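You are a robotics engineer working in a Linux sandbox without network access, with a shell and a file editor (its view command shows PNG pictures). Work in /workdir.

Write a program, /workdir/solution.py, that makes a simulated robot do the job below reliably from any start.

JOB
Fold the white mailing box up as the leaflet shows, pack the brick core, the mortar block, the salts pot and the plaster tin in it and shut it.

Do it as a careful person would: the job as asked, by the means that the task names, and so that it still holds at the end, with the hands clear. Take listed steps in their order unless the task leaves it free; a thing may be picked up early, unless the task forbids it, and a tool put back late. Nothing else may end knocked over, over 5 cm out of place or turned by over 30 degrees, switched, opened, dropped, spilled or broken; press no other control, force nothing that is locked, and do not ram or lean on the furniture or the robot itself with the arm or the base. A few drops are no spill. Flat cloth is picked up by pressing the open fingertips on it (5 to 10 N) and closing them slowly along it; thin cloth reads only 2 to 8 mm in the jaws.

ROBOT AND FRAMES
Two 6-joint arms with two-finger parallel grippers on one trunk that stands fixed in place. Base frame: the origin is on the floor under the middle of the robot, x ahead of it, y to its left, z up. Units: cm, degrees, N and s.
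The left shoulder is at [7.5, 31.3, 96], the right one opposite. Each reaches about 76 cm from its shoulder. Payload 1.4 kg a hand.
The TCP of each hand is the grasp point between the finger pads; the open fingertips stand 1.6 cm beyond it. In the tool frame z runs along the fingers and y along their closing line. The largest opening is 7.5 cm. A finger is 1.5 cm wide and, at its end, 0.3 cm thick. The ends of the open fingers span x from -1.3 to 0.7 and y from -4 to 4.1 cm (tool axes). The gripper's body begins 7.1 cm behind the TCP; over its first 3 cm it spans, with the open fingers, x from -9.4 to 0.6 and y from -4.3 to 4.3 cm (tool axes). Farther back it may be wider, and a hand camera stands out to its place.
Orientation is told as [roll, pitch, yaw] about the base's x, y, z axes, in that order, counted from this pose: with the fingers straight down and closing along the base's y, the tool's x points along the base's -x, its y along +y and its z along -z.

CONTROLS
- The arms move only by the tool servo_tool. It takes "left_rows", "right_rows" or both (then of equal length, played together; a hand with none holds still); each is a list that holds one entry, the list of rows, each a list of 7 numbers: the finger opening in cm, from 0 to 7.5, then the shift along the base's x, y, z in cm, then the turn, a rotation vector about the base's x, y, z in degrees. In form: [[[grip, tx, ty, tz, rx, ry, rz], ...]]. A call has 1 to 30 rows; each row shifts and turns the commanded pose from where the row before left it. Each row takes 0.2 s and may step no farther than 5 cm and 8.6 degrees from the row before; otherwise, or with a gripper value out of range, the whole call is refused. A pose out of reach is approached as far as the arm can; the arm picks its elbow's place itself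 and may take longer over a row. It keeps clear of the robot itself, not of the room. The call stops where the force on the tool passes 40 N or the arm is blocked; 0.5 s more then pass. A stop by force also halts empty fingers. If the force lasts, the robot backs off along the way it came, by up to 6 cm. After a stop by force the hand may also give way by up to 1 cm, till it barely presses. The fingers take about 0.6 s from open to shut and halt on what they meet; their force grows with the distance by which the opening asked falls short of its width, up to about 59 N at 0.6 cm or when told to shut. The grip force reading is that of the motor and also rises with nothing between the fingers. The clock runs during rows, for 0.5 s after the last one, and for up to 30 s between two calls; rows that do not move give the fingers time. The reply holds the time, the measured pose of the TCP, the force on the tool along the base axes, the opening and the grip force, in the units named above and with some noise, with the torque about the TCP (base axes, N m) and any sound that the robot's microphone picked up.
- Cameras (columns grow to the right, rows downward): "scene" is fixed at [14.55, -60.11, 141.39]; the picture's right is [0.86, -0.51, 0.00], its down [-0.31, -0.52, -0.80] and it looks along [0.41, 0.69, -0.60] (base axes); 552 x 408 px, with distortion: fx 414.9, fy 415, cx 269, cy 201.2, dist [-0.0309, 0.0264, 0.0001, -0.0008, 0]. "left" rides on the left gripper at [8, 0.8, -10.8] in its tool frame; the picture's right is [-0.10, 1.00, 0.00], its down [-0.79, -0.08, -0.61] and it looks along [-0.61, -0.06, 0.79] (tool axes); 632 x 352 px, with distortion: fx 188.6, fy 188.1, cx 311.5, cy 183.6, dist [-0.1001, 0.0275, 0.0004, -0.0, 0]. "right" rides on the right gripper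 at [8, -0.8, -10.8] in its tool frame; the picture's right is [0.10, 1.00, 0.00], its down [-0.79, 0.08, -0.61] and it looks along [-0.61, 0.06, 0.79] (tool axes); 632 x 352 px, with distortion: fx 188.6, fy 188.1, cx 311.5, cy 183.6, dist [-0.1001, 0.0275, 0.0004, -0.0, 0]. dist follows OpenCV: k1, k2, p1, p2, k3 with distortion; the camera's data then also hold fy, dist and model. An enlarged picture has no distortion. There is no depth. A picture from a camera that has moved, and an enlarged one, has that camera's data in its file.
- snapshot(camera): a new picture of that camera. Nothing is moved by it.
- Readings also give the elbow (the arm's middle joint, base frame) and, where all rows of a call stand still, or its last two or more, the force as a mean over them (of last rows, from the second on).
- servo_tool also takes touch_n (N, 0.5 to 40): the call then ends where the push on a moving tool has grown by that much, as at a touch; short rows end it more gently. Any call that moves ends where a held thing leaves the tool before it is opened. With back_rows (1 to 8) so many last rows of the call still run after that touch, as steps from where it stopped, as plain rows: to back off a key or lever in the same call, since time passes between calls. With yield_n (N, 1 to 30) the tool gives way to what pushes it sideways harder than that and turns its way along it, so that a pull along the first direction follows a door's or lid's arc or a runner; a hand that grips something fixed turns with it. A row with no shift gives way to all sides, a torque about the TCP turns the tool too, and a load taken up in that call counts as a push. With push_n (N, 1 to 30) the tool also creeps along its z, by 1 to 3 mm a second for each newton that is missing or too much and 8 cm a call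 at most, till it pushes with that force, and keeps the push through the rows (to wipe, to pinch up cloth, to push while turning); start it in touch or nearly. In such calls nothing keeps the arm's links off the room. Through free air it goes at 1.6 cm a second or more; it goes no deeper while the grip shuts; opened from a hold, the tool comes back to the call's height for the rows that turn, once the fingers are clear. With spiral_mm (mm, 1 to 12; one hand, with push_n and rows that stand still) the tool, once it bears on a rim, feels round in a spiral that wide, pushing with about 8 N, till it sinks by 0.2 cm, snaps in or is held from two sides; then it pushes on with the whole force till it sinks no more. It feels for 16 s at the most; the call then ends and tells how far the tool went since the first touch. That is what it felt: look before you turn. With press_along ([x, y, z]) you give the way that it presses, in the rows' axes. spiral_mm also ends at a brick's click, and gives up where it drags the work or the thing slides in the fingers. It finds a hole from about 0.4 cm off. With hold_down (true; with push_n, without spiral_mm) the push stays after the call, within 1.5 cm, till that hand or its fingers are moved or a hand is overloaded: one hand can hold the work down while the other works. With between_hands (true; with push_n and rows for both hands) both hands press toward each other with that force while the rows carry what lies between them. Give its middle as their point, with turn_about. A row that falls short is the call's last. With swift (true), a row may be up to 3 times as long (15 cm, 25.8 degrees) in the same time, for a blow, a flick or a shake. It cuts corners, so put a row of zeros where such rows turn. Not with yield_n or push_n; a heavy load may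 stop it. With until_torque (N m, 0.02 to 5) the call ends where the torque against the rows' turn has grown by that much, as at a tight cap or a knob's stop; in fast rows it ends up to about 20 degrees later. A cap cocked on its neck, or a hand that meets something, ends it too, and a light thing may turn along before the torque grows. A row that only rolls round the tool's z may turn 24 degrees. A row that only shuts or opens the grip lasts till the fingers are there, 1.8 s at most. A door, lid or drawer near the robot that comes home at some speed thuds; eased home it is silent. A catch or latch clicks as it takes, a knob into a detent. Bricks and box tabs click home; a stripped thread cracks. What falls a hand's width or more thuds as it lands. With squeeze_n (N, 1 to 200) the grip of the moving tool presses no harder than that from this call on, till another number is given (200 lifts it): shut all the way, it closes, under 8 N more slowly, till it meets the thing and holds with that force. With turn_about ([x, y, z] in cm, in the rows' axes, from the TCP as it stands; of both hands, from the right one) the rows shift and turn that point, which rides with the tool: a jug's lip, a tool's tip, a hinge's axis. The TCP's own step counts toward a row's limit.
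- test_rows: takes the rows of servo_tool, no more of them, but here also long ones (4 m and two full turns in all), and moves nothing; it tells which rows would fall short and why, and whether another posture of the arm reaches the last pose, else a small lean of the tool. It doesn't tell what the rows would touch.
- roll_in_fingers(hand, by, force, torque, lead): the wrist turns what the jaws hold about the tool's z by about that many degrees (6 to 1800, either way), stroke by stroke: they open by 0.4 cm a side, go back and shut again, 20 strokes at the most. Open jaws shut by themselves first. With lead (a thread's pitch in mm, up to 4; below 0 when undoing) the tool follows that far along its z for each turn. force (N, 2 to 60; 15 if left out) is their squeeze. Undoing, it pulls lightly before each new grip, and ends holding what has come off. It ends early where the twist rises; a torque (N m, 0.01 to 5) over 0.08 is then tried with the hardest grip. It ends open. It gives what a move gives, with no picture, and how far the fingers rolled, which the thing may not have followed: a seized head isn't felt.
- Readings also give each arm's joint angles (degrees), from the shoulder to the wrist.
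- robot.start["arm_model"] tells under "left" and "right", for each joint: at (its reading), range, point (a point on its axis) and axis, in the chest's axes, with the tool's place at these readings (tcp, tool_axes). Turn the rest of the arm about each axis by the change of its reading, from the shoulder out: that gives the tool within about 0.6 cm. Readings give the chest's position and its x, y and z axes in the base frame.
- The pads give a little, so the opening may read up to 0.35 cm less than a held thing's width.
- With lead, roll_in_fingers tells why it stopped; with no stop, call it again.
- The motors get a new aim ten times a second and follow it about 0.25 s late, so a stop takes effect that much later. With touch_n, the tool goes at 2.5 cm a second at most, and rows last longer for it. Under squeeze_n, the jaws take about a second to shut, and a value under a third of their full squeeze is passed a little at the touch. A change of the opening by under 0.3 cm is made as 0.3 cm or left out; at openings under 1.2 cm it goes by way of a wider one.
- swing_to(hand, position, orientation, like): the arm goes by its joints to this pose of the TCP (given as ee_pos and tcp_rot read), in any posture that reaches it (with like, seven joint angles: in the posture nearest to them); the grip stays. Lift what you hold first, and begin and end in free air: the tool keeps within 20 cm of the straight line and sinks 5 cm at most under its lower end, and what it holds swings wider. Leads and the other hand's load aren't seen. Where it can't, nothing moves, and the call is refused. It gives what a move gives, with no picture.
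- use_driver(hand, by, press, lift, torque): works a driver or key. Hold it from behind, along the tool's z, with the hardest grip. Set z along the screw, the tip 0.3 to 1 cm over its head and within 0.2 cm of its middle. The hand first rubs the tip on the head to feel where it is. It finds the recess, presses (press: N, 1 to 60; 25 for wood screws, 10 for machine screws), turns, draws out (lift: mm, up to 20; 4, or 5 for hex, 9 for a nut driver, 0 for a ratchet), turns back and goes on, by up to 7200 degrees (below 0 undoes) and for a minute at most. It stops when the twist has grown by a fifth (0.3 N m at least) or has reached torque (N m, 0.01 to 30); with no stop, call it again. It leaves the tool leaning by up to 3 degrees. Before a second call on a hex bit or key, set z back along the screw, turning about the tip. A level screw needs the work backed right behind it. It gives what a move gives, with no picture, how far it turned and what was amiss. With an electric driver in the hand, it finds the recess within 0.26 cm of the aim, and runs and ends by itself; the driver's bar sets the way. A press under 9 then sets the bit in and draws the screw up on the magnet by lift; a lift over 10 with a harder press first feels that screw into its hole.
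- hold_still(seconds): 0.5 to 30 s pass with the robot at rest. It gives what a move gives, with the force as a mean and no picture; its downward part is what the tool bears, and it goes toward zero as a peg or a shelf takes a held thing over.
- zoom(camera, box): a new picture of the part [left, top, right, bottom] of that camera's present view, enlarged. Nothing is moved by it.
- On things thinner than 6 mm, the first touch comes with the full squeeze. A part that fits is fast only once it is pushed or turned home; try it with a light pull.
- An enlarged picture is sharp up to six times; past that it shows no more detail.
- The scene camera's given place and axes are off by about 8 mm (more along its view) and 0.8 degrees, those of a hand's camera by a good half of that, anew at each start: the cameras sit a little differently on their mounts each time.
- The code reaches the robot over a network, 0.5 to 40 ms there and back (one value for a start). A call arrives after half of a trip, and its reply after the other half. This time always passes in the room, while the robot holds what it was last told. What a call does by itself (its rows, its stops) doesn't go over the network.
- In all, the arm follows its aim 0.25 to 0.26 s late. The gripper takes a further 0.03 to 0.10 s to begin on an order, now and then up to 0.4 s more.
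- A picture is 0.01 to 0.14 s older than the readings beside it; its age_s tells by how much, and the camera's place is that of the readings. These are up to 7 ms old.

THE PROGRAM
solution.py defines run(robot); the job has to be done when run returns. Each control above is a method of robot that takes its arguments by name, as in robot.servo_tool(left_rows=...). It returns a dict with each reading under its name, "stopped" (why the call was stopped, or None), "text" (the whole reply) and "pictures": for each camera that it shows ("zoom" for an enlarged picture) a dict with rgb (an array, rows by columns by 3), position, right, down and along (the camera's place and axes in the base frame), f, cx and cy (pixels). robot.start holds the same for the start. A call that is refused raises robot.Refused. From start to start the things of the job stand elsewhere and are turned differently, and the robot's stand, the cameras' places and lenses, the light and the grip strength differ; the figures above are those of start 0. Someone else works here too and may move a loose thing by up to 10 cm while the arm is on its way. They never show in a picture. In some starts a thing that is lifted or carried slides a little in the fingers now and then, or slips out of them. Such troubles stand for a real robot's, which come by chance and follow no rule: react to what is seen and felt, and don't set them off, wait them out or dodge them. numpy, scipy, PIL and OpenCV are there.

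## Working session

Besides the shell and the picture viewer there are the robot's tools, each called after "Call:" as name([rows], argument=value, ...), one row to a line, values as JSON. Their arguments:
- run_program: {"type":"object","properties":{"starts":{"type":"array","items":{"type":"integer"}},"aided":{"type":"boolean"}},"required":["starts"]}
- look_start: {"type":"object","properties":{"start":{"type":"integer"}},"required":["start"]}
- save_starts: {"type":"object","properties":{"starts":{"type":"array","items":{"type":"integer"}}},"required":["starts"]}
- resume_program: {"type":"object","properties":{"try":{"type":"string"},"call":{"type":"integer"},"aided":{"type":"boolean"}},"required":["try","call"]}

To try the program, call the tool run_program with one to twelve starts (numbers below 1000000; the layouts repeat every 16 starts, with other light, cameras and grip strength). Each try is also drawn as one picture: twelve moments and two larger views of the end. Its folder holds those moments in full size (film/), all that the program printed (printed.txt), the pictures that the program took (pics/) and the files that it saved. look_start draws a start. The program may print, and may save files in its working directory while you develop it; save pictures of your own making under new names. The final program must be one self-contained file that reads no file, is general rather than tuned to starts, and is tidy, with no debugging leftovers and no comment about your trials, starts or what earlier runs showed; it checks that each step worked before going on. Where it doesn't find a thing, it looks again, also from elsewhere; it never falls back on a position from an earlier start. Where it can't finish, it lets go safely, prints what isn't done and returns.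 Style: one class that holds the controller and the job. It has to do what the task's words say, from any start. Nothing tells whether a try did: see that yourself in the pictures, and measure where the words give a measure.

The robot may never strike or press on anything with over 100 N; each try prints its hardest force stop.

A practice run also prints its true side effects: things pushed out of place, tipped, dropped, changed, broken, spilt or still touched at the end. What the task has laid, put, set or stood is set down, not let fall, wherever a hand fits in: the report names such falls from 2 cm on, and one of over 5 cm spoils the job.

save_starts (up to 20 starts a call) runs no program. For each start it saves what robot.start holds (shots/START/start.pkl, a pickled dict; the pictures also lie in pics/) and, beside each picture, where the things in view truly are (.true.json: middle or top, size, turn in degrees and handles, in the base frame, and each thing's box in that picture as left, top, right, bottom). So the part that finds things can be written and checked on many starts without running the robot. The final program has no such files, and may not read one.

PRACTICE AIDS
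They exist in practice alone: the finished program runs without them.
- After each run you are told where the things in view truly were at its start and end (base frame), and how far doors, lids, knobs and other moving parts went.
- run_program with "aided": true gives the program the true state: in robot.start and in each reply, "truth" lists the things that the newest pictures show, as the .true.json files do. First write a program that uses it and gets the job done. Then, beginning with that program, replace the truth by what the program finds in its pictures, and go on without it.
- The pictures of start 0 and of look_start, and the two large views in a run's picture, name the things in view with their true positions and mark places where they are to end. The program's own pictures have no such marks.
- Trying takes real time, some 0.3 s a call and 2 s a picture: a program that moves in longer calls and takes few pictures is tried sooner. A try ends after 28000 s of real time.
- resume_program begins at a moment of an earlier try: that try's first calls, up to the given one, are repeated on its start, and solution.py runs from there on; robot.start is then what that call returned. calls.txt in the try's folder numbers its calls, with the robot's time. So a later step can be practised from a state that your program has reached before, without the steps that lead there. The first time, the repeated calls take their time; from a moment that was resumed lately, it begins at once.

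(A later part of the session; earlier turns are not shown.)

```bash
cd /workdir; cat src/b_ctrl.py
```

```text
class BoxPacker:
    """Moves the arms, keeps track of the box and does the job."""

    def __init__(self, robot):
        self.robot = robot
        self.reading = robot.start
        self.random = np.random.default_rng(0)
        self.state = np.zeros(BOX.stop)
        self.state[:44] = ARM_MEAN * 2
        self.state[BOX][:3] = 45, 0, TABLE + HALF
        self.spread = np.diag(np.square(ARM_SPREAD * 2 + [0.8] * 6 + [0.01] * (6 + len(NAMES))))
        self.aim, self.lead, self.now, self.camera_mount = {}, {}, {}, {}
        self.retreat = {hand: [] for hand in HANDS}
        self.held = {hand: None for hand in HANDS}
        self.places, self.headings, self.packed = {}, {}, {}
        self.leaflet, self.table_hues = (np.eye(3), 100 * X), {camera: [] for camera in CAMERAS}
        self.nearest, self.load = 0.0, None
        self.clicks = 0
        self.tries, self.passed, self.plans = Counter(), set(), {}
        self.margins, self.tried, self.shunned = Counter(), [], []
        for hand in HANDS:
            p, R = self.read_pose(hand)
            eye, view = stated_pose(robot.start["pictures"][hand])
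            self.camera_mount[hand] = R.T @ (eye - p), R.T @ view
            self.take_up(hand, p, R)

    # ------------------------------------------------------------ arm model

    def read_pose(self, hand):
        R = Rotation.from_euler("xyz", self.reading[hand + "_tcp_rot"], degrees=True).as_matrix()
        return np.array(self.reading[hand + "_ee_pos"], float), R @ DOWN

    def read_joints(self, hand):
        return arm_joints(hand, *self.read_pose(hand))

    def joint_error(self, hand, q, errors):
        sag = np.zeros(np.broadcast_shapes(q.shape, errors[..., :6].shape))
        sag[..., 1:5] = errors[..., 12:16] * own_weight(hand, q)
        return errors[..., :6] + sag

    def true_links(self, hand, q, errors=None):
        """Where the links really are when the joints read q."""
        errors = self.state[ARM[hand]] if errors is None else errors
        origins, frames = arm_links(hand, q + self.joint_error(hand, q, errors))[:2]
        tilt = turn(errors[..., None, 9:12])
        return apply(tilt, origins - MOUNT[hand]) + MOUNT[hand] + errors[..., None, 6:9], tilt @ frames

    def true_pose(self, hand, q=None, errors=None):
        origins, frames = self.true_links(hand, self.read_joints(hand) if q is None else q, errors)
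        return origins[..., 3, :], frames[..., 3, :, :]

    def joints_for(self, hand, p, R, force=NONE):
        """The readings at which the tool truly has this pose, and the aim that adds the force."""
        errors = self.state[ARM[hand]]
        untilt = turn(-errors[9:12])
        q = arm_joints(hand, apply(untilt, p - errors[6:9] - MOUNT[hand]) + MOUNT[hand], untilt @ R)
        load = joint_load(hand, q, force)
        q = q - self.joint_error(hand, q - errors[:6], errors) + LINK_GIVE * load
        return q, q + SERVO_GIVE * load

    @staticmethod
    def balls(links, gap, which=slice(None)):
        origins, frames = links[:2]
        local = BALLS[which, 1:4] + times(times(gap, BALLS[which, 5] / 2), Y)
        return origins[..., LINK[which], :] + apply(frames[..., LINK[which], :, :], local)

    # ------------------------------------------------------------ moving

    def call(self, control, **arguments):
        """Use one of the robot's controls, keep its readings and count the tabs that are heard to click home."""
        reply = getattr(self.robot, control)(**arguments)
        self.clicks += reply["text"].count("click")
        if "left_ee_pos" in reply:
            self.reading = reply
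        return reply

    def take_up(self, hand, p, R):
        """Start counting from this commanded pose."""
        self.aim[hand] = p, R
        self.lead[hand] = np.zeros(6)
        gap = min(self.reading[hand + "_finger_gap"], OPEN)
        self.now[hand] = Way(*self.true_pose(hand, arm_joints(hand, p, R)), gap)
        self.retreat[hand] = []

    def play_rows(self, aims, **options):
        """Play (joint aim, opening) rows for one or both hands. Tells what went wrong, if anything."""
        rows, poses = {hand: [] for hand in aims}, {hand: [self.aim[hand]] for hand in aims}
        for i in range(max(map(len, aims.values()))):
            steps = {}
            for hand, wanted in aims.items():
                q, gap = wanted[min(i, len(wanted) - 1)]
                (p0, R0), (p1, R1) = poses[hand][-1], tool_pose(hand, q)
                steps[hand] = float(np.clip(gap, 0, OPEN)), p1 - p0, rotvec(R1 @ R0.T)
            parts = int(max(max(length(d) / 4.95, length(w) / 8.55) for _, d, w in steps.values())) + 1
            for hand, (gap, d, w) in steps.items():
                p, R = poses[hand][-1]
                rows[hand] += [[gap, *(d / parts).tolist(), *(w / parts).tolist()]] * parts
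                poses[hand] += [(p + t * d, turn(w, t) @ R) for t in np.arange(1, parts + 1) / parts]
        for first in range(0, len(rows[hand]), 30):
            self.call("servo_tool", **{hand + "_rows": [each[first:first + 30]] for hand, each in rows.items()}, **options)
            if self.reading["stopped"]:
                self.aim = {hand: self.read_pose(hand) for hand in HANDS}
                return self.reading["stopped"]
            short = re.search(r"\(row (\d+): ([^;)]*)", self.reading["text"])
            last = first + (int(short[1]) if short else 30)
            self.aim.update({hand: each[min(last, len(each) - 1)] for hand, each in poses.items()})
            if short:
                return short[2]
        return None

    def send(self, aims, **options):
        meant = {hand: [(arm_joints(hand, *self.aim[hand]), self.now[hand].gap)] for hand in HANDS}
        trouble = self.play_rows(aims, **options)
        for _ in range(3):
            if trouble and "left the tool" in trouble and not any(self.held.values()):
                trouble = self.play_rows({**meant, **{hand: rows[-1:] for hand, rows in aims.items()}}, **options)
        if trouble:
            self.margins.update({limit: 0.8 for limit in ("other arm", "body", "blocked")
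                                 if limit in trouble and self.margins[limit] < 2})
            self.recover()
            raise Setback(trouble)

    def recover(self):
        """After a stop the commanded poses are in doubt: stop pushing, let go, rise clear and set them anew."""
        self.held = {hand: name if name in SIZES and self.holds(hand) else None for hand, name in self.held.items()}
        gaps = {hand: 0 if self.held[hand] else OPEN if self.reading[hand + "_finger_gap"] > 0.5 else 2.5 for hand in HANDS}
        self.play_rows({hand: [(self.read_joints(hand), gaps[hand])] * 3 for hand in HANDS})
        for hand in sorted(HANDS, key=lambda hand: -self.read_pose(hand)[0][2]):
            p, R = self.read_pose(hand)
            back = unit(UP - R[:, 2]) * np.clip(TABLE + 16 - p[2], 0, 8)
            self.play_rows({hand: [(arm_joints(hand, p + t * back, R), gaps[hand]) for t in (0.25, 0.5, 0.75, 1)]})
            p, R = self.read_pose(hand)
            try:
                angles = Rotation.from_matrix(R @ DOWN).as_euler("xyz", degrees=True)
                self.call("swing_to", hand=hand, position=p.tolist(), orientation=angles.tolist(),
                          like=list(self.reading[hand + "_joint angles"]))
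                self.take_up(hand, p, R)
            except self.robot.Refused:
                self.take_up(hand, *self.aim[hand])
            self.now[hand] = self.now[hand]._replace(gap=gaps[hand])

    def holds(self, hand):
        return self.reading[hand + "_finger_gap"] > 2

    def with_lead(self, hand, q, aim, gaps):
        """Rows whose aims run ahead of the joints by what friction holds them back."""
        rows = []
        for change, target, gap in zip(np.diff(q, axis=0), aim[1:], gaps[1:]):
            self.lead[hand] = np.clip(self.lead[hand] + 3 * change, -FRICTION, FRICTION)
            rows.append((target + self.lead[hand], gap))
        return rows

    def follow(self, paths, **options):
        """Take each hand through its ways on straight lines."""
        aims = {}
        for hand, ways in paths.items():
            dense = [self.now[hand]]
            for b in ways:
                a = dense[-1]
                w = rotvec(b.R @ a.R.T)
                count = int(max(length(b.p - a.p) / b.step, length(w) / min(2.5 * b.step + 1.5, 7),
                                length(b.force - a.force) / 3, abs(b.gap - a.gap) / (1.2 * b.step))) + 1
                dense += [Way(a.p + t * (b.p - a.p), turn(w, t) @ a.R, a.gap + t * (b.gap - a.gap),
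                              a.force + t * (b.force - a.force)) for t in np.arange(1, count + 1) / count]
            p, R, gaps, force = (np.array([way[i] for way in dense]) for i in range(4))
            aims[hand] = self.with_lead(hand, *self.joints_for(hand, p, R, force), gaps)
            self.now[hand] = ways[-1]
        self.send(aims, **options)

    def miss(self, hand):
        """How far the fingertips are from where they were sent."""
        way, q = self.now[hand], self.read_joints(hand)
        p, R = self.true_pose(hand, q - LINK_GIVE * joint_load(hand, q, way.force))
        return p + TIP * R[:, 2] - way.p - TIP * way.R[:, 2]

    def felt(self, hand):
        """The force with which the fingertips push, from how far the joints trail their aims."""
        q = self.read_joints(hand)
        trail = (arm_joints(hand, *self.aim[hand]) - self.lead[hand] - q) / FRICTION
        per_newton = joint_load(hand, q, np.eye(3)) * SERVO_GIVE / FRICTION
        return np.linalg.lstsq(per_newton.T, trail, rcond=None)[0]

    def bearable(self, hand, way):
        """The way with as much of its force as the hand can give from where it is."""
        shares = np.linspace(1, 0.3, 15)
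        aims = self.joints_for(hand, way.p, way.R, times(shares, way.force))[1]
        lag = length(tool_pose(hand, aims)[0] - self.read_pose(hand)[0])
        return way._replace(force=way.force * shares[np.argmin(np.maximum(lag, MOST_LAG - self.margins["blocked"]))])

    def settle(self, hand, tolerance=0.12):
        """In free air, nudge the joints that friction has left short."""
        way = self.now[hand]
        q = self.joints_for(hand, way.p, way.R)[0]
        for _ in range(4):
            if length(self.miss(hand)) < tolerance:
                return
            reading = self.read_joints(hand)
            error, strain = q - reading, arm_joints(hand, *self.aim[hand]) - reading
            push = np.sign(error) * np.clip(strain * np.sign(error), 0.8 * FRICTION, 1.8 * FRICTION)
            self.lead[hand] = np.where(np.abs(error) > 0.06, push, 0.5 * strain)
            self.send({hand: [(q + self.lead[hand], way.gap)] * 2})

    def travel(self, hand, way):
        """Go to a pose in free air, by the joints and round whatever is in the way."""
        if not self.held[hand] and self.reading[hand + "_finger_gap"] > self.now[hand].gap + 0.18 and self.reading[hand + "_grip_force"] > 15:
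            self.note("snagged", hand, self.reading[hand + "_finger_gap"], self.reading[hand + "_grip_force"])
            self.withdraw(hand)
        start = self.joints_for(hand, self.now[hand].p, self.now[hand].R)[0]
        goal = self.joints_for(hand, way.p, way.R)[0]
        gaps = self.now[hand].gap, way.gap
        t = np.linspace(0, 1, 20)

        def route(bends, t):
            bulges = np.stack([np.sin(np.pi * t) ** 0.8 * (1 - t), np.sin(np.pi * t) ** 0.8 * t], -1)
            return start + times(t, goal - start) + 2 * np.nan_to_num(bulges) @ bends

        def cost(a):
            bends = np.stack(list(a.values()), -1).reshape(-1, 2, 6)
            q = route(bends, t)
            strain, balls = self.strain(hand, q, q, np.interp(t, (0, 1), gaps), [way._replace(box=None, touch=())])
            excess = sum(np.maximum(part - np.interp(t, (0, 0.2, 0.8, 1), (part[0, 0], 0, 0, part[0, -1])), 0)
                         for part in (strain, self.crowding(balls, self.present_balls(OTHER[hand]))))
            return excess.max(1) + 0.002 * length(bends).sum(1)

        ranges = {(i, j): (-r, r) for i in range(2) for j, r in enumerate((25, 35, 35, 40, 40, 30))}
        best = {name: np.zeros(1) for name in ranges}
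        if cost(best)[0] > 0.45:
            shrunk = self.random.normal(size=(150, 12)) * np.linspace(0, 15, 150)[:, None]
            worst, best = self.search(cost, ranges, 150, seeds=shrunk)
            if worst > 1.6:
                raise Setback("no free way for the %s hand" % hand)
        bends = np.reshape(list(best.values()), (2, 6))
        fine = np.linspace(0, 1, 60)
        p, R = tool_pose(hand, route(bends, fine))
        rows = np.maximum(length(np.diff(p, axis=0)) / 4.2, length(rotvec(R[1:] @ inverse(R[:-1]))) / 7.5)
        done = np.append(0, np.cumsum(rows + 1e-6))
        count = int(done[-1]) + 1
        marks = np.append(np.arange(count) / count, 1 - np.array([0.45, 0.15, 0]) / count) * done[-1]
        t = np.interp(marks, done, fine)
        q = route(bends, t)
        self.now[hand] = way
        self.send({hand: self.with_lead(hand, q, q, np.interp(t, (0, 1), gaps))},
                  squeeze_n=GENTLE if self.held[hand] in SIZES else FULL)

    # ------------------------------------------------------------ planning

    @property
    def box(self):
        return self.state[BOX]

    def folded(self, **angles):
        """The state of the box with some creases at other angles."""
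        box = self.box.copy()
        for name, angle in angles.items():
            box[CREASE[name]] = angle
        return box

    def present_balls(self, hand):
        way = self.now[hand]
        q, aim = self.joints_for(hand, way.p, way.R, way.force)
        return np.stack([self.balls(links, way.gap, BULK)
                         for links in (self.true_links(hand, q), arm_links(hand, aim))])[:, None, None]

    def crowding(self, a, b):
        """How close the arms come, truly and as the controller sees them."""
        a, b = a.astype(np.float32), b.astype(np.float32)
        square = dot(a, a)[..., :, None] + dot(b, b)[..., None, :] - 2 * a @ inverse(b)
        radius = RADIUS[BULK].astype(np.float32)
        gap = (np.sqrt(np.abs(square)) - radius - radius[:, None]).min((0, -2, -1)) - self.margins["other arm"]
        return unease((gap - 1.2) / 1.2) + 3 * np.clip(1.6 - gap, 0, 2)

    def samples(self):
        """The middle of each sample whose place is known."""
        inside = {name: self.on_card("base", *spot) + 1.4 * UP for name, spot in self.packed.items()}
        return {**self.places, **inside}

    def leaflet_room(self, points):
        """How far points are from the leaflet, which leans back from its foot."""
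        behind, aside, height = np.moveaxis((points - self.leaflet[1]) @ self.leaflet[0], -1, 0)
        lean, width, top = LEAFLET
        beyond = np.array([lean / top * height - behind - 0.5, np.abs(aside) - width - 0.5, height - top])
        return np.sqrt((np.maximum(beyond, 0) ** 2).sum(0)) + np.minimum(beyond.max(0), 0)

    def strain(self, hand, q, aim, gap, ways, slide=None):
        """For each candidate and way, how near the arm comes to its limits and to the things."""
        balls = self.balls(self.true_links(hand, q), gap)
        commanded = arm_links(hand, aim)
        aimed = self.balls(commanded, gap, BULK)
        radius = RADIUS + 2.8 * (FROM_TIP < 1) * (self.held[hand] in SIZES)
        margin, scale = 0.15 + 0.05 * FROM_TIP, 0.25 + 0.05 * FROM_TIP
        z = balls[..., 2]
        play = np.minimum(np.minimum(aim, q) - LOWEST, HIGHEST - np.maximum(aim, q)).min(-1)
        total = unease(play / 4 - 0.3) + 4 * np.clip(1.5 - play, 0, 3)
        lag = length(commanded[0][..., 3, :] - tool_pose(hand, q)[0])
        total += unease((MOST_LAG - self.margins["blocked"] - lag) / 1.5)
        room = (trunk_room(aimed) - RADIUS[BULK]).min(-1) - self.margins["body"]
        total += unease(room / 1.2 - 1) + 3 * np.clip(0.6 - room, 0, 2)
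        total += unease(((z - TABLE - RADIUS - margin) / scale)[..., FROM_TIP > 1.5].min(-1))
        total += unease(((self.leaflet_room(balls) - radius - margin) / scale).min(-1) - 0.5)
        for name, place in self.samples().items():
            beside = np.maximum(length(balls[..., :2] - place[:2]) - 2.6, 0)
            room = (np.hypot(beside, np.maximum(z - place[2] - 1.5, 0)) - radius - margin) / scale
            total += unease(room.min(-1)) * [name not in way.touch for way in ways]
        near = LINK > 0
        points = balls[..., near, :]
        if slide:
            points = (points - slide[1][:, None, None]) @ slide[0][:, None]
        for i, way in enumerate(ways):
            column = slice(None) if len(ways) == 1 else slice(i, i + 1)
            R, origin = box_frames(self.box if way.box is None else way.box)
            slack = 9.0
            for k in CARD:
                low, high = BOUNDS[k]
                if R[k][2, 2] > 0.995 and origin[k][2] < TABLE + 1:
                    continue
                local = (points[:, column] - origin[k]) @ R[k]
                room = (length(local - np.clip(local, low, high)) - (radius + margin)[near]) / scale[near]
                if NAMES[k] in way.touch:
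                    room = room[..., FROM_TIP[near] > 5 + (NAMES[k] in ("top", "inner", "front"))]
                slack = np.minimum(slack, room.min(-1))
            total[:, column] += unease(slack)
        return total, np.stack([balls[..., BULK, :], aimed])

    def judge(self, hand, ways, count, slide=None):
        p, R, gap, force = (np.stack([np.broadcast_to(way[i], (count,) + shape) for way in ways], 1)
                            for i, shape in enumerate([(3,), (3, 3), (), (3,)]))
        if slide:
            fixed = np.array([[way.fixed] for way in ways])
            turned, offset = np.where(fixed[..., None], np.eye(3), slide[0][:, None]), slide[1][:, None] * ~fixed
            p, R, force = apply(turned, p) + offset, turned @ R, apply(turned, force)
        strain, balls = self.strain(hand, *self.joints_for(hand, p, R, force), gap, ways, slide)
        return strain.max(1), balls

    def card_strain(self, box, slide):
        """How near the card comes to the robot and the leaflet, and how far it would push the loose samples."""
        points = edges_of(box)[::3] @ inverse(slide[0]) + slide[1][:, None]
        total = unease(2 * trunk_room(points).min(-1) - 2) + unease(2 * self.leaflet_room(points).min(-1))
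        for place in self.places.values():
            total += 0.5 * unease(length(points - place).min(-1) - 2.6)
        return total

    def shove(self, shift, angle):
        """How far the card would push into the room round the loose samples as the box is shifted and turned."""
        edges, around = edges_of(self.box), turn(UP, np.arange(0, 360, 15)) @ X
        extent = (edges[edges[:, 2] < TABLE + 3.3] @ around.T).max(0)
        shares = np.linspace(0, 1, 9)[:, None]
        R, offset = slid(self.box, times(shares, shift), shares * angle)
        apart = [(apply(inverse(R), place - offset) @ around.T - extent).max(-1) for place in self.places.values()]
        return sum(np.maximum(np.minimum(each[0], 3.6) - each.min(0), 0) for each in apart)

    def search(self, cost, ranges, count, rounds=5, seeds=(), finest=0.27):
        """The cheapest setting of some parameters, by sampling ever closer round the best ones."""
        def costs_of(settings):
            parts = np.array_split(settings, -(-len(settings) // 100))
            return np.concatenate([cost(dict(zip(ranges, part.T))) for part in parts])

        low, high = np.array(list(ranges.values()), float).T
        tried = self.random.uniform(low, high, (count, len(low)))
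        tried[:len(seeds)] = np.reshape(seeds, (-1, len(low)))
        costs = costs_of(tried)
        for i in range(rounds - 1):
            keep = np.argsort(costs)[:max(4, int(24 * 0.1 ** (i / (rounds - 2))))]
            parents = tried[self.random.choice(keep, count)]
            scatter = (high - low) * 0.16 * finest ** (i / (rounds - 2))
            fresh = np.clip(parents + self.random.normal(size=parents.shape) * scatter, low, high)
            tried = np.vstack([tried[keep], fresh])
            costs = np.append(costs[keep], costs_of(fresh))
        return costs.min(), dict(zip(ranges, tried[costs.argmin()]))

    def choose(self, roles, may_slide=False, like=None, count=200):
        """The best plan for {hand: (build, ranges)}. build(settings) gives the ways and a dislike for them."""
        def own(settings, owner):
            return {name: value for (whose, name), value in settings.items() if whose == owner}

        def cost(settings):
            size = len(next(iter(settings.values())))
            total, balls, boxes, moving, slide = 0, [], [self.box], [], None
            if may_slide:
                a = own(settings, "box")
                shift = vec(a["x"], a["y"], 0)
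                slide = slid(self.box, shift, a["turn"])
                total = dot(shift, shift) / 200 + (a["turn"] / 35) ** 2 + 1.5 * self.shove(shift, a["turn"])
                total = total + self.card_strain(self.box, slid(self.box, shift / 2, a["turn"] / 2))
            apart = [np.mean([((settings[key] - old[key]) / (np.ptp(ranges[key]) + 1e-3)) ** 2 for key in old], 0)
                     for old in self.shunned if set(old) <= set(ranges)]
            if apart:
                total = total + 2 * np.exp(-np.min(apart, 0) / 0.03)
            for hand, (build, _) in roles.items():
                ways, dislike = build(own(settings, hand))
                if len(ways) > 18:
                    ways = ways[:4] + [ways[i] for i in np.linspace(5, len(ways) - 4, 12).round().astype(int)] + ways[-3:]
                still = len(ways) < 5 and len(balls) > 0
                swept = [ways[-1]._replace(box=box) for box in moving[2:-2:2]] if still else []
                strain, filled = self.judge(hand, ways + swept, size, slide)
                total = total + strain + dislike
                balls.append(filled[:, :, [i for i, way in enumerate(ways) if not way.alone]])
                moving = [way.box for way in ways if way.box is not None]
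                boxes += moving[::-3]
            if len(balls) == 2:
                worker, helper = balls
                if not still:
                    total = total + self.crowding(worker, helper).max(1)
                else:
                    total = total + np.maximum(self.crowding(worker, helper[:, :, -1:]).max(1),
                                               self.crowding(worker[:, :, -1:], helper).max(1))
            return total + np.max([self.card_strain(box, slide or slid(box, NONE, [0])) for box in boxes], 0)

        ranges = {(hand, name): span for hand, (_, spans) in roles.items() for name, span in spans.items()}
        if may_slide:
            ranges.update({("box", "x"): (max(self.nearest - self.box[0], -12), 12), ("box", "y"): (-14, 14),
                           ("box", "turn"): (0, 0) if self.flat() else (-65, 65)})
        seeds = [[like.settings[hand][name] for hand, name in ranges]] if like else ()
        worst, best = self.search(cost, ranges, count, 9 if may_slide else 5, seeds)
        return Plan(worst, roles, {hand: own(best, hand) for hand in roles}, own(best, "box"))
```

```bash
cd /workdir; cat src/c_see.py
```

```text
    # ------------------------------------------------------------ seeing

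    def photograph(self, camera, close=False):
        """A new picture with the arms' readings at that time. A close one of the scene shows only the box."""
        if close and camera == "scene":
            whole = dict(self.robot.start["pictures"]["scene"], camera=camera)
            points = edges_of(self.box)[::4, None] + 4 * np.vstack([np.eye(3), -np.eye(3)])
            pixels = project(whole, *self.camera_pose(whole), points).reshape(-1, 2)
            corners = np.clip([pixels.min(0), pixels.max(0)], 0, whole["rgb"].shape[1::-1])
            picture = self.call("zoom", camera=camera, box=corners.astype(int).ravel().tolist())["pictures"]["zoom"]
        else:
            picture = self.call("snapshot", camera=camera)["pictures"][camera]
        picture = dict(picture, camera=camera, joints={hand: self.read_joints(hand) for hand in HANDS},
                       gaps={hand: self.reading[hand + "_finger_gap"] for hand in HANDS}, shake=0.3)
        if camera in HANDS:
            (eye, view), (at, axis) = stated_pose(picture), self.camera_mount[camera]
            R = view @ axis.T
            q = arm_joints(camera, eye - R @ at, R)
            picture["joints"][camera] = q - LINK_GIVE * joint_load(camera, q, self.now[camera].force)
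            picture["shake"] = 1 + length(self.now[camera].force) / 5
        return self.develop(picture)

    def develop(self, picture):
        """Add the colours against the table's, and a tint: 0 on white card in light or shade, 1 on what is brown."""
        height, width = picture["rgb"].shape[:2]
        lens = np.array([[picture["f"], 0, picture["cx"]], [0, picture.get("fy", picture["f"]), picture["cy"]], [0, 0, 1]])
        pixels = vec(*np.meshgrid(np.arange(0, width, COARSE), np.arange(0, height, COARSE))) + (COARSE - 1) / 2
        rays = cv2.undistortPoints(pixels.reshape(-1, 1, 2), lens, np.array(picture.get("dist", np.zeros(5)), float))
        rays = unit(vec(*rays[:, 0].T, 1))
        eye, view = self.camera_pose(picture)
        sights = rays @ view.T
        hidden = self.behind_arms(picture, eye, sights).reshape(pixels.shape[:2])
        rgb = cv2.GaussianBlur(picture["rgb"].astype(np.float32), (0, 0), 0.8)
        rgb[hidden.repeat(COARSE, 0).repeat(COARSE, 1)[:height, :width]] = np.nan
        colour = np.log(rgb + 3) @ np.array([[1 / 3, 1, 1], [1 / 3, 0, -2], [1 / 3, -1, 1]], np.float32)
        bare = (np.abs(landing(eye, sights)[:, :2] - (52, 0)) < (24, 52)).all(1) & self.on_bare_table(eye, sights)
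        table = sample_all(colour, pixels.reshape(-1, 2)[bare & np.isinf(cast(box_frames(self.box), eye, sights))])
        table = table[np.isfinite(table[:, 0])]
        hues = self.table_hues[picture["camera"]]
        if len(table) > 500:
            hues.append(np.median(table[table[:, 1] > np.percentile(table[:, 1], 80) - 0.1, 1:], 0))
        hue = np.median(hues or [(np.nan, np.nan)], 0)
        colour -= (np.median(np.append(table[length(table[:, 1:] - hue) < 0.06, 0], 4.5)), *hue)
        colour[rgb[..., 2] > 245, 1:] = -0.29, -0.02  # what is overexposed counts as white
        tint = np.clip((colour[..., 1] + 0.24) / 0.14, 0, 1)
        return dict(picture, colour=colour, tint=tint, rays=rays, ray_tint=sample(tint, pixels).ravel())

    def camera_pose(self, picture, state=None):
        state = self.state if state is None else state
        camera = picture["camera"]
        if camera == "scene":
            eye, view = stated_pose(picture)
            return eye + state[..., SCENE][..., :3], turn(state[..., SCENE][..., 3:]) @ view
        errors = state[..., ARM[camera]]
        p, R = self.true_pose(camera, picture["joints"][camera], errors)
        at, axis = self.camera_mount[camera]
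        return p + apply(R, at + errors[..., 16:19]), R @ turn(errors[..., 19:22]) @ axis

    def behind_arms(self, picture, eye, rays):
        """Which rays pass through or close by an arm."""
        hidden = np.zeros(rays.shape[:-1], bool)
        for hand in HANDS:
            balls = self.balls(self.true_links(hand, picture["joints"][hand]), picture["gaps"][hand]) - eye
            own = hand == picture["camera"]
            shown = (LINK == 3) & ~CAMERA_BALLS & (FROM_TIP < 12) if own else LINK >= 0
            radius = RADIUS[shown] + (0.7 if own else 1.0 + 0.06 * FROM_TIP[shown])
            along = np.maximum(rays @ balls[shown].T, 0)
            hidden |= (dot(balls[shown], balls[shown]) - along ** 2 < radius ** 2).any(-1)
        return hidden

    def on_bare_table(self, eye, rays):
        """Which rays would meet nothing but the table if the box weren't there."""
        spots = landing(eye, rays)
        return ((spots[..., 0] > self.nearest - 7) & (np.abs(spots[..., 1]) < 55)
                & ((spots - self.leaflet[1]) @ self.leaflet[0][:, 0] < -1))

    def outline(self, picture, eye, view, frames, which=slice(None)):
        """Where the picture should show the card against the table, or a brown cut edge."""
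        owner = EDGE_OWNER[which]
        points = apply(frames[0][owner], EDGE_POINTS[which]) + frames[1][owner]
        outward, normal, sight = apply(frames[0][owner], EDGE_OUTWARD[which]), frames[0][owner, :, 2], unit(points - eye)
        away = unit(np.cross(np.cross(outward, normal), sight))
        away *= np.where(dot(away, outward) < 0, -1, 1)[:, None]
        pixels = project(picture, eye, view, points)
        size = 0.05 / (length(project(picture, eye, view, points + 0.05 * away) - pixels) + 1e-9)
        far = cast(frames, eye, unit(points + times(np.outer((0, -1, 1), 2 * size + 0.25), away) - eye))
        (inside, outside), bare = np.isfinite(far[1:]), self.on_bare_table(eye, sight)
        brown = FLUTED[which] & (dot(outward, sight) < -0.3)
        rise, fall = inside & (brown | bare & ~outside), outside & (brown | bare & ~inside)
        half = HALF * np.abs(dot(away, normal))
        half = np.where(rise & fall, np.maximum(half, 0.8 * size), np.where(brown, half, -half))
        keep = (rise | fall) & (far[0] > length(points - eye) - 0.1) & (size < 0.6)
        keep &= np.isfinite(sample(picture["tint"], pixels))
        return Outline(*(part[keep] for part in (points, away, size, owner, rise * 1.0, fall * 1.0, half)))

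    @staticmethod
    def contrast(picture, eye, view, edge, marks, span):
        """How clearly the tint changes as the outline says, at these distances from it."""
        at = marks + np.stack([-edge.half - span, -edge.half + span, edge.half - span, edge.half + span])[..., None]
        tint = sample(picture["tint"], project(picture, eye, view, edge.points[:, None] + times(at, edge.away[:, None])))
        rise, fall = np.array([edge.rise, edge.fall])[..., None] / (edge.rise + edge.fall)[:, None]
        return np.nan_to_num(rise * (tint[1] - tint[0]) + fall * (tint[2] - tint[3]))

    def edge_rows(self, picture, state, jolt, shrink):
        """Find the outline near where the state puts it: offsets, their slopes in the state, reach, panels."""
        steps = np.vstack([state, state + 1e-3 * np.eye(len(state))[:BOX.start]])
        eyes, views = self.camera_pose(picture, steps)
        spins = np.vstack([np.radians(rotvec(views[1:] @ views[0].T)) / 1e-3, np.zeros((3, 3)), np.radians(np.eye(3))])
        shifts = np.vstack([(eyes[1:] - eyes[0]) / 1e-3, np.eye(3), np.zeros((3, 3))])
        eye, view = eyes[0] + jolt[:3], turn(jolt[3:]) @ views[0]
        frames = box_frames(state[BOX])
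        points, away, size, owner, *_ = edge = self.outline(picture, eye, view, frames)
        by_camera = -(away @ shifts.T + np.cross(points - eye, away) @ spins.T)
        hinges = apply(frames[0], np.array([[*p.hinge, 0] for p in PANELS.values()])) + frames[1]
        folds = apply(frames[0], np.cross([[*p.outward, 0] for p in PANELS.values()], UP))
        whole = turn(UP, state[BOX][5])
        by_pose = np.radians(np.cross(points - state[BOX][:3], away) @ whole)
        by_crease = np.radians(dot(np.cross(folds, points[:, None] - hinges), away[:, None])) * MOVES[owner]
        slopes = np.hstack([by_camera[:, :-6], away, by_pose, by_crease, by_camera[:, -6:]])
        doubt = np.sqrt(dot(slopes[:, :-6] @ self.spread, slopes[:, :-6]) + slopes[:, -6:] ** 2 @ shake(picture) ** 2) / size
        reach = np.maximum(np.minimum(2.5 * doubt, 36) * shrink, 3)
        marks = np.linspace(-1, 1, 49) * (reach * size)[:, None]
        contrast = self.contrast(picture, eye, view, edge, marks, np.maximum(0.8, reach / 20) * size)
        best = (contrast * np.exp(-0.5 * np.linspace(-1, 1, 49) ** 2)).argmax(1)
        rows = np.arange(len(best))
        found = (contrast[rows, best] > 0.18) & (best > 0) & (best < 48)
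        return marks[rows, best], slopes, reach, size, found, owner

    def fit(self, pictures):
        """Refine the whole state on the card's outline."""
        count = len(self.state)
        size_all = count + 6 * len(pictures)
        prior = np.zeros((size_all, size_all))
        prior[:count, :count] = np.linalg.inv(self.spread)
        prior[count:, count:] = np.diag(np.concatenate([shake(picture) for picture in pictures]) ** -2.0)
        change = np.zeros(size_all)
        for shrink in (1, 1, 0.7, 0.5, 0.35, 0.25, 0.15, 0.1, 0, 0):
            parts = []
            for i, picture in enumerate(pictures):
                own = slice(count + 6 * i, count + 6 * i + 6)
                offset, slopes, *rest = self.edge_rows(picture, self.state + change[:count], change[own], shrink)
                wide = np.zeros((len(offset), size_all))
                wide[:, :count], wide[:, own] = slopes[:, :count], slopes[:, count:]
                parts.append((offset, wide, *rest))
            offset, slopes, reach, size, found, owner = (np.concatenate(part) for part in zip(*parts))
            noise = np.hypot(reach * size / 5, 0.05)
            step = np.zeros(size_all)
            for _ in range(5):
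                weight = found / (1 + ((offset - slopes @ step) / noise) ** 2) / (2.5 * noise) ** 2
                known = prior + slopes.T @ (slopes * weight[:, None])
                step = np.linalg.solve(known, slopes.T @ (weight * offset) - prior @ change)
            change += step
        matched = found & (np.abs(offset - slopes @ step) < 1.2 * size + 0.1)
        hits, misses = (np.bincount(owner[which], minlength=len(NAMES)) for which in (matched, ~matched))
        return Belief(self.state + change[:count], np.linalg.inv(known)[:count, :count], hits, misses)

    def match(self, views, pivot, ranges, count):
        """The shift and turn with which some weighted points pick up the most of their pictures' maps."""
        poses = [self.camera_pose(picture) for picture, *_ in views]

        def cost(a):
            R, offset = slid(pivot, vec(a["x"], a["y"], 0), a["turn"])
            return -sum(np.nan_to_num(sample(image, project(picture, *pose, points @ inverse(R) + offset[:, None])))
                        @ weights for (picture, image, points, weights), pose in zip(views, poses))

        worst, best = self.search(cost, dict(zip(("x", "y", "turn"), ranges)), count, 7, [(0, 0, 0)], 0.02)
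        return -worst, vec(best["x"], best["y"], 0), best["turn"]

    def locate(self, pictures, shift, heading, count):
        """Find the box within these bounds of where it was, by the contrast across its silhouette."""
        views, depths = [], np.array([-3, -1, 1, 3]) * (0.25 + shift / 25)
        for picture in pictures:
            edge = self.outline(picture, *self.camera_pose(picture), box_frames(self.box))
            rim = np.flatnonzero((edge.rise > edge.fall) & (edge.size < 0.3))[::5]
            points = edge.points[rim, None] + times(depths, edge.away[rim, None])
            views.append((picture, picture["tint"] - 0.5, points.reshape(-1, 3), np.tile(np.sign(depths), len(rim))))
        score, shift, angle = self.match(views, self.box, [(-shift, shift)] * 2 + [(-heading, heading)], count)
        self.box[POSE] += *shift[:2], angle
        return score

    def scan(self, pictures, options):
        """Of these settings of some creases, the one at which the card covers what is white and shows its cut edges."""
        moving = np.any([moved_by(name) for name in options[0]], 0)
        states = [box_frames(self.folded(**angles)) for angles in options]
        swept = np.concatenate([edges_of(self.folded(**angles))[moving[EDGE_OWNER]] for angles in options[::4]])
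        middle = (swept.min(0) + swept.max(0)) / 2
        scores = np.zeros(len(options))
        for picture in pictures:
            eye, view = self.camera_pose(picture)
            rays, tint = picture["rays"] @ view.T, picture["ray_tint"]
            keep = np.isfinite(tint) & (length(np.cross(middle - eye, rays)) < length(swept - middle).max() + 1)
            keep[keep] = np.isinf(cast(states[0], eye, rays[keep], np.flatnonzero(~moving)))
            area = (COARSE * length(middle - eye) / picture["f"]) ** 2 * picture["rays"][:, 2] ** 3
            gain = (area * ((1 - tint) * self.on_bare_table(eye, rays) - tint))[keep]
            for i, frames in enumerate(states):
                scores[i] += gain @ np.isfinite(cast(frames, eye, rays[keep], np.flatnonzero(moving)))
                edge = self.outline(picture, eye, view, frames, FLUTED)
                clear = self.contrast(picture, eye, view, edge, np.array([-0.15, 0, 0.15]), 1.2 * edge.size).max(1)
                scores[i] += (np.minimum(clear, 0.6) - 0.2) @ (edge.rise * edge.fall) * 2
        return options[scores.argmax()]

    @staticmethod
    def whiteness(picture):
        bright, warm, _ = np.moveaxis(picture["colour"], -1, 0)
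        return np.clip(4 * bright - 1, 0, 1) * np.clip(-10 * warm - 0.5, 0, 1) - 0.5

    def find_card(self, picture):
        """Find the flat card anywhere on the table. Tells whether it was found."""
        points = grid(np.arange(-18, 19, 2.0), np.arange(-22, 36, 2.0), TABLE)
        views = [(picture, self.whiteness(picture), points, np.where(panel_at(points) < 0, -1.0, 1.0))]
        _, shift, heading = max((self.match(views, TABLE * UP, [(25, 65), (-20, 20), (first, first + 60)], 200)
                                 for first in range(-180, 180, 60)), key=lambda found: found[0])
        for index, value, doubt in ((0, shift[0], 1.5), (1, shift[1], 1.5), (5, heading, 3)):
            self.expect(index, value, doubt)
        self.nearest = shift[0] - 8
        fit = self.fit([picture])
        self.note("card", fit.hits.sum(), fit.misses.sum())
        if fit.hits.sum() < max(120, 2.5 * fit.misses.sum()):
            return False
        self.state, self.spread = fit[:2]
        return True

    def find_leaflet(self, picture):
        """Find the leaflet on its stand behind the card. Tells whether it was found."""
        slope, top = unit(np.array(LEAFLET) * (1, 0, 1)), np.hypot(*LEAFLET[::2])
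        plan = grid(np.linspace(-1, 1, 9), np.linspace(-1, 1, 9))
        plan = plan[np.abs(plan).max(1) == 1]
        depths = np.array([-3, -1, -0.4, 0.4, 1, 3])
        points = plan * (LEAFLET[1], top / 2) + times(depths[:, None], np.trunc(plan))
        points = times(points[..., 0], Y) + times(points[..., 1] + top / 2, slope) + TABLE * UP
        views = [(picture, self.whiteness(picture), points.reshape(-1, 3), -np.sign(depths).repeat(len(plan)))]
        score, shift, heading = self.match(views, TABLE * UP, [(self.box[0] + 15, self.box[0] + 42), (-25, 25), (-25, 25)], 600)
        self.note("leaflet", score)
        if score < 40:
            return False
        self.leaflet = turn(UP, heading), shift + TABLE * UP
        return True

    def find_sample(self, picture, name, middle=(48, 0), reach=(30, 56)):
        """Find a sample near a point by the colour of its top and the contrast at its rims. Tells whether it was found."""
        (width, height), around = SIZES[name], np.arange(7.5, 360, 15)
        facing = np.round(around / 90) * 90 if name in SQUARE else around
        eye, view = self.camera_pose(picture)

        def colour(points):
            return sample_all(picture["colour"], project(picture, eye, view, points))

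        def cost(a, span=0.2):
            top, heading = vec(a["x"], a["y"], TABLE + height), a["heading"][:, None]
            normal = vec(cos(heading + facing), sin(heading + facing), 0)
            spokes = times(width / 2 / cos(around - facing), vec(cos(heading + around), sin(heading + around), 0))
            rims = top[:, None] + spokes - times(np.array([0, height])[:, None, None], UP)
            probe = times(np.maximum(span, 1.2 * length(top - eye) / picture["f"])[:, None], normal)
            step = np.tanh(np.nan_to_num(length((colour(rims + probe) - colour(rims - probe)) / (0.4, 0.2, 0.15))))
            near = dot(normal, rims[1] - eye) < 0
            sharp = np.where(near, (step[0] + step[1]) / 2, step[0]).mean(1)
            wrong = (colour(top[:, None] + 0.72 * spokes) - COLOURS[name]) / (0.35 * np.abs(COLOURS[name]) + (0.2, 0.04, 0.03))
            alike = np.nan_to_num(np.exp(-dot(wrong, wrong) / 2)).mean(1)
            open_view = cast(box_frames(self.box), eye, unit(top - eye)) > length(top - eye)
            possible = (self.leaflet_room(top) > 1) & (self.doubled() | (panel_at(self.on_floor(top)) < 0))
            return -sharp * np.minimum(2 * alike, 0.7 + 0.3 * alike) * open_view * possible

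        ranges = {"x": middle[0] + np.array([-1, 1]) * reach[0], "y": middle[1] + np.array([-1, 1]) * reach[1],
                  "heading": (-50, 50)}
        seeds = grid(np.arange(*ranges["x"], 1.2), np.arange(*ranges["y"], 1.2), 0)
        best = seeds[cost(dict(zip(ranges, seeds.T)), 0.8).argmin()]
        worst, best = self.search(cost, {**ranges, "x": best[0] + np.array([-2, 2]), "y": best[1] + np.array([-2, 2])}, 200, 6, finest=0.1)
        self.note("sample", name, picture["camera"], -worst, best)
        if worst > -0.5:
            return False
        self.places[name], self.headings[name] = vec(best["x"], best["y"], TABLE + height / 2), best["heading"]
        return True

    def doubt(self, shift=0.0, heading=0.0, **creases):
        """Admit that the box may have slid, turned or folded."""
        for index, amount in [(0, shift), (1, shift), (5, heading)] + [(CREASE[n], a) for n, a in creases.items()]:
            self.spread[BOX.start + index, BOX.start + index] += amount ** 2

    def expect(self, index, value, doubt):
        """Set one value of the box's state anew, given by its index or its crease's name."""
        i = BOX.start + CREASE.get(index, index)
        self.state[i] = value
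        self.spread[i, :] = self.spread[:, i] = 0
        self.spread[i, i] = doubt ** 2

    def interpret(self, pictures, guesses):
        """The belief that explains the pictures best, starting from guesses at some creases, the likeliest first."""
        prior = self.state.copy(), self.spread.copy()

        def consider(angles, doubt, pose=None, moved=False):
            self.state, self.spread = prior[0].copy(), prior[1].copy()
            for name, angle in angles.items():
                self.expect(name, angle, doubt * (2 if "ear" in name and angle < 0 else 1))
            if pose is not None:
                self.box[POSE] = pose
                self.doubt(0.7, 2)
            if moved:
                self.locate(pictures, 13, 30, 400)
                self.locate(pictures, 2, 6, 150)
            return self.fit(pictures)

        def better(old, new):
            return max(old, new, key=lambda fit: 0.3 * fit.hits.sum() - fit.misses.sum() + 10 * (fit is old))

        best = consider(guesses[0], 3)
        for guess in guesses:
            if any(amiss(best, moved_by(name), 0.3) for name in guess) or "inner" in guess and best.hits[moved_by("inner")].sum() < 25:
                best = better(best, consider(guess, 8))
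        for guess in guesses:
            if amiss(best, CARD, 0.6):
                best = better(best, consider(guess, 5, prior[0][BOX][POSE], True))
        for name in NAMES:
            # An open lid isn't missed in the outline of a shut box, so it is always looked for.
            if name in guesses[0] and name != "top" and (name == "lid" or amiss(best, moved_by(name), 0.5)):
                self.state = best.state.copy()
                options = [{name: angle} for angle in range(0 if PANELS[name].parent == "base" else -42, 140, 6)]
                if name == "lid":
                    options = [dict(back=back, lid=lid) for back, lid in grid(range(8, 90, 16), range(0, 95, 13))]
                found = {other: self.angle(other) for other in guesses[0]}
                best = better(best, consider({**found, **self.scan(pictures, options)}, 5 + 3 * (name == "lid"), self.box[POSE]))
        self.state, self.spread = prior
        return best

    def look(self, cameras=CAMERAS):
        """Refine the state before a move. If the pictures don't fit, look for the box with all cameras."""
        pictures = [self.photograph(camera, True) for camera in cameras]
        belief, pose = self.fit(pictures), self.box[POSE]
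        if amiss(belief, CARD, 0.6):
            pictures += [self.photograph(camera) for camera in CAMERAS if camera not in cameras]
            belief = self.interpret(pictures, [{}])
        self.adopt(belief)
        if (np.abs(self.box[POSE] - pose) > (2, 2, 7)).any():
            raise Setback("the box isn't where it was")

    def adopt(self, belief):
        if not amiss(belief, CARD, 1.5):
            self.state, self.spread = belief[:2]

    def check(self, angles=(), shares=(1, 0.5, 0), others=()):
        """See how far the creases have gone towards these angles. The first of them has to be seen well."""
        angles = dict(angles)
        if self.clicks >= 2:
            angles, others = {name: angle for name, angle in angles.items() if name not in LOCKED}, ()
            for name, angle in LOCKED.items():
                self.expect(name, angle, 0.7)
        guesses = [{name: share * angle + (1 - share) * self.angle(name) for name, angle in angles.items()}
                   for share in (shares if angles else (0,))] + list(others)
        main = moved_by(next(iter(angles), "base"))
        flat = box_frames(self.box)[0][:, 2, 2] > 0.995
        self.doubt(**{NAMES[k]: 0.5 if flat[k] else 2 for k in CARD[1:] if self.clicks < 2 or NAMES[k] not in LOCKED})
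        for attempt in range(4):
            if attempt:
                self.peer(main, attempt)
            self.doubt(0.5, 2)
            belief = self.interpret([self.photograph(camera, True) for camera in CAMERAS], guesses)
            self.adopt(belief)
            self.note("seen", belief, main)
            if belief.hits[main].sum() >= 15 and not amiss(belief, main, 0.6) and not amiss(belief, CARD, 0.7):
                return
        if amiss(belief, CARD, 1.5):
            raise Unfinished("the box can't be made out")

    @contextmanager
    def folding(self, *others, **angles):
        """After a move, whether it went well or not, check whether some creases have gone to these angles or others."""
        shares = 1, 0.5, 0
        try:
            yield
        except Setback as setback:
            self.note("setback", setback)
            self.let_go()
            shares = shares[::-1]
        self.check(angles, shares, others)
```

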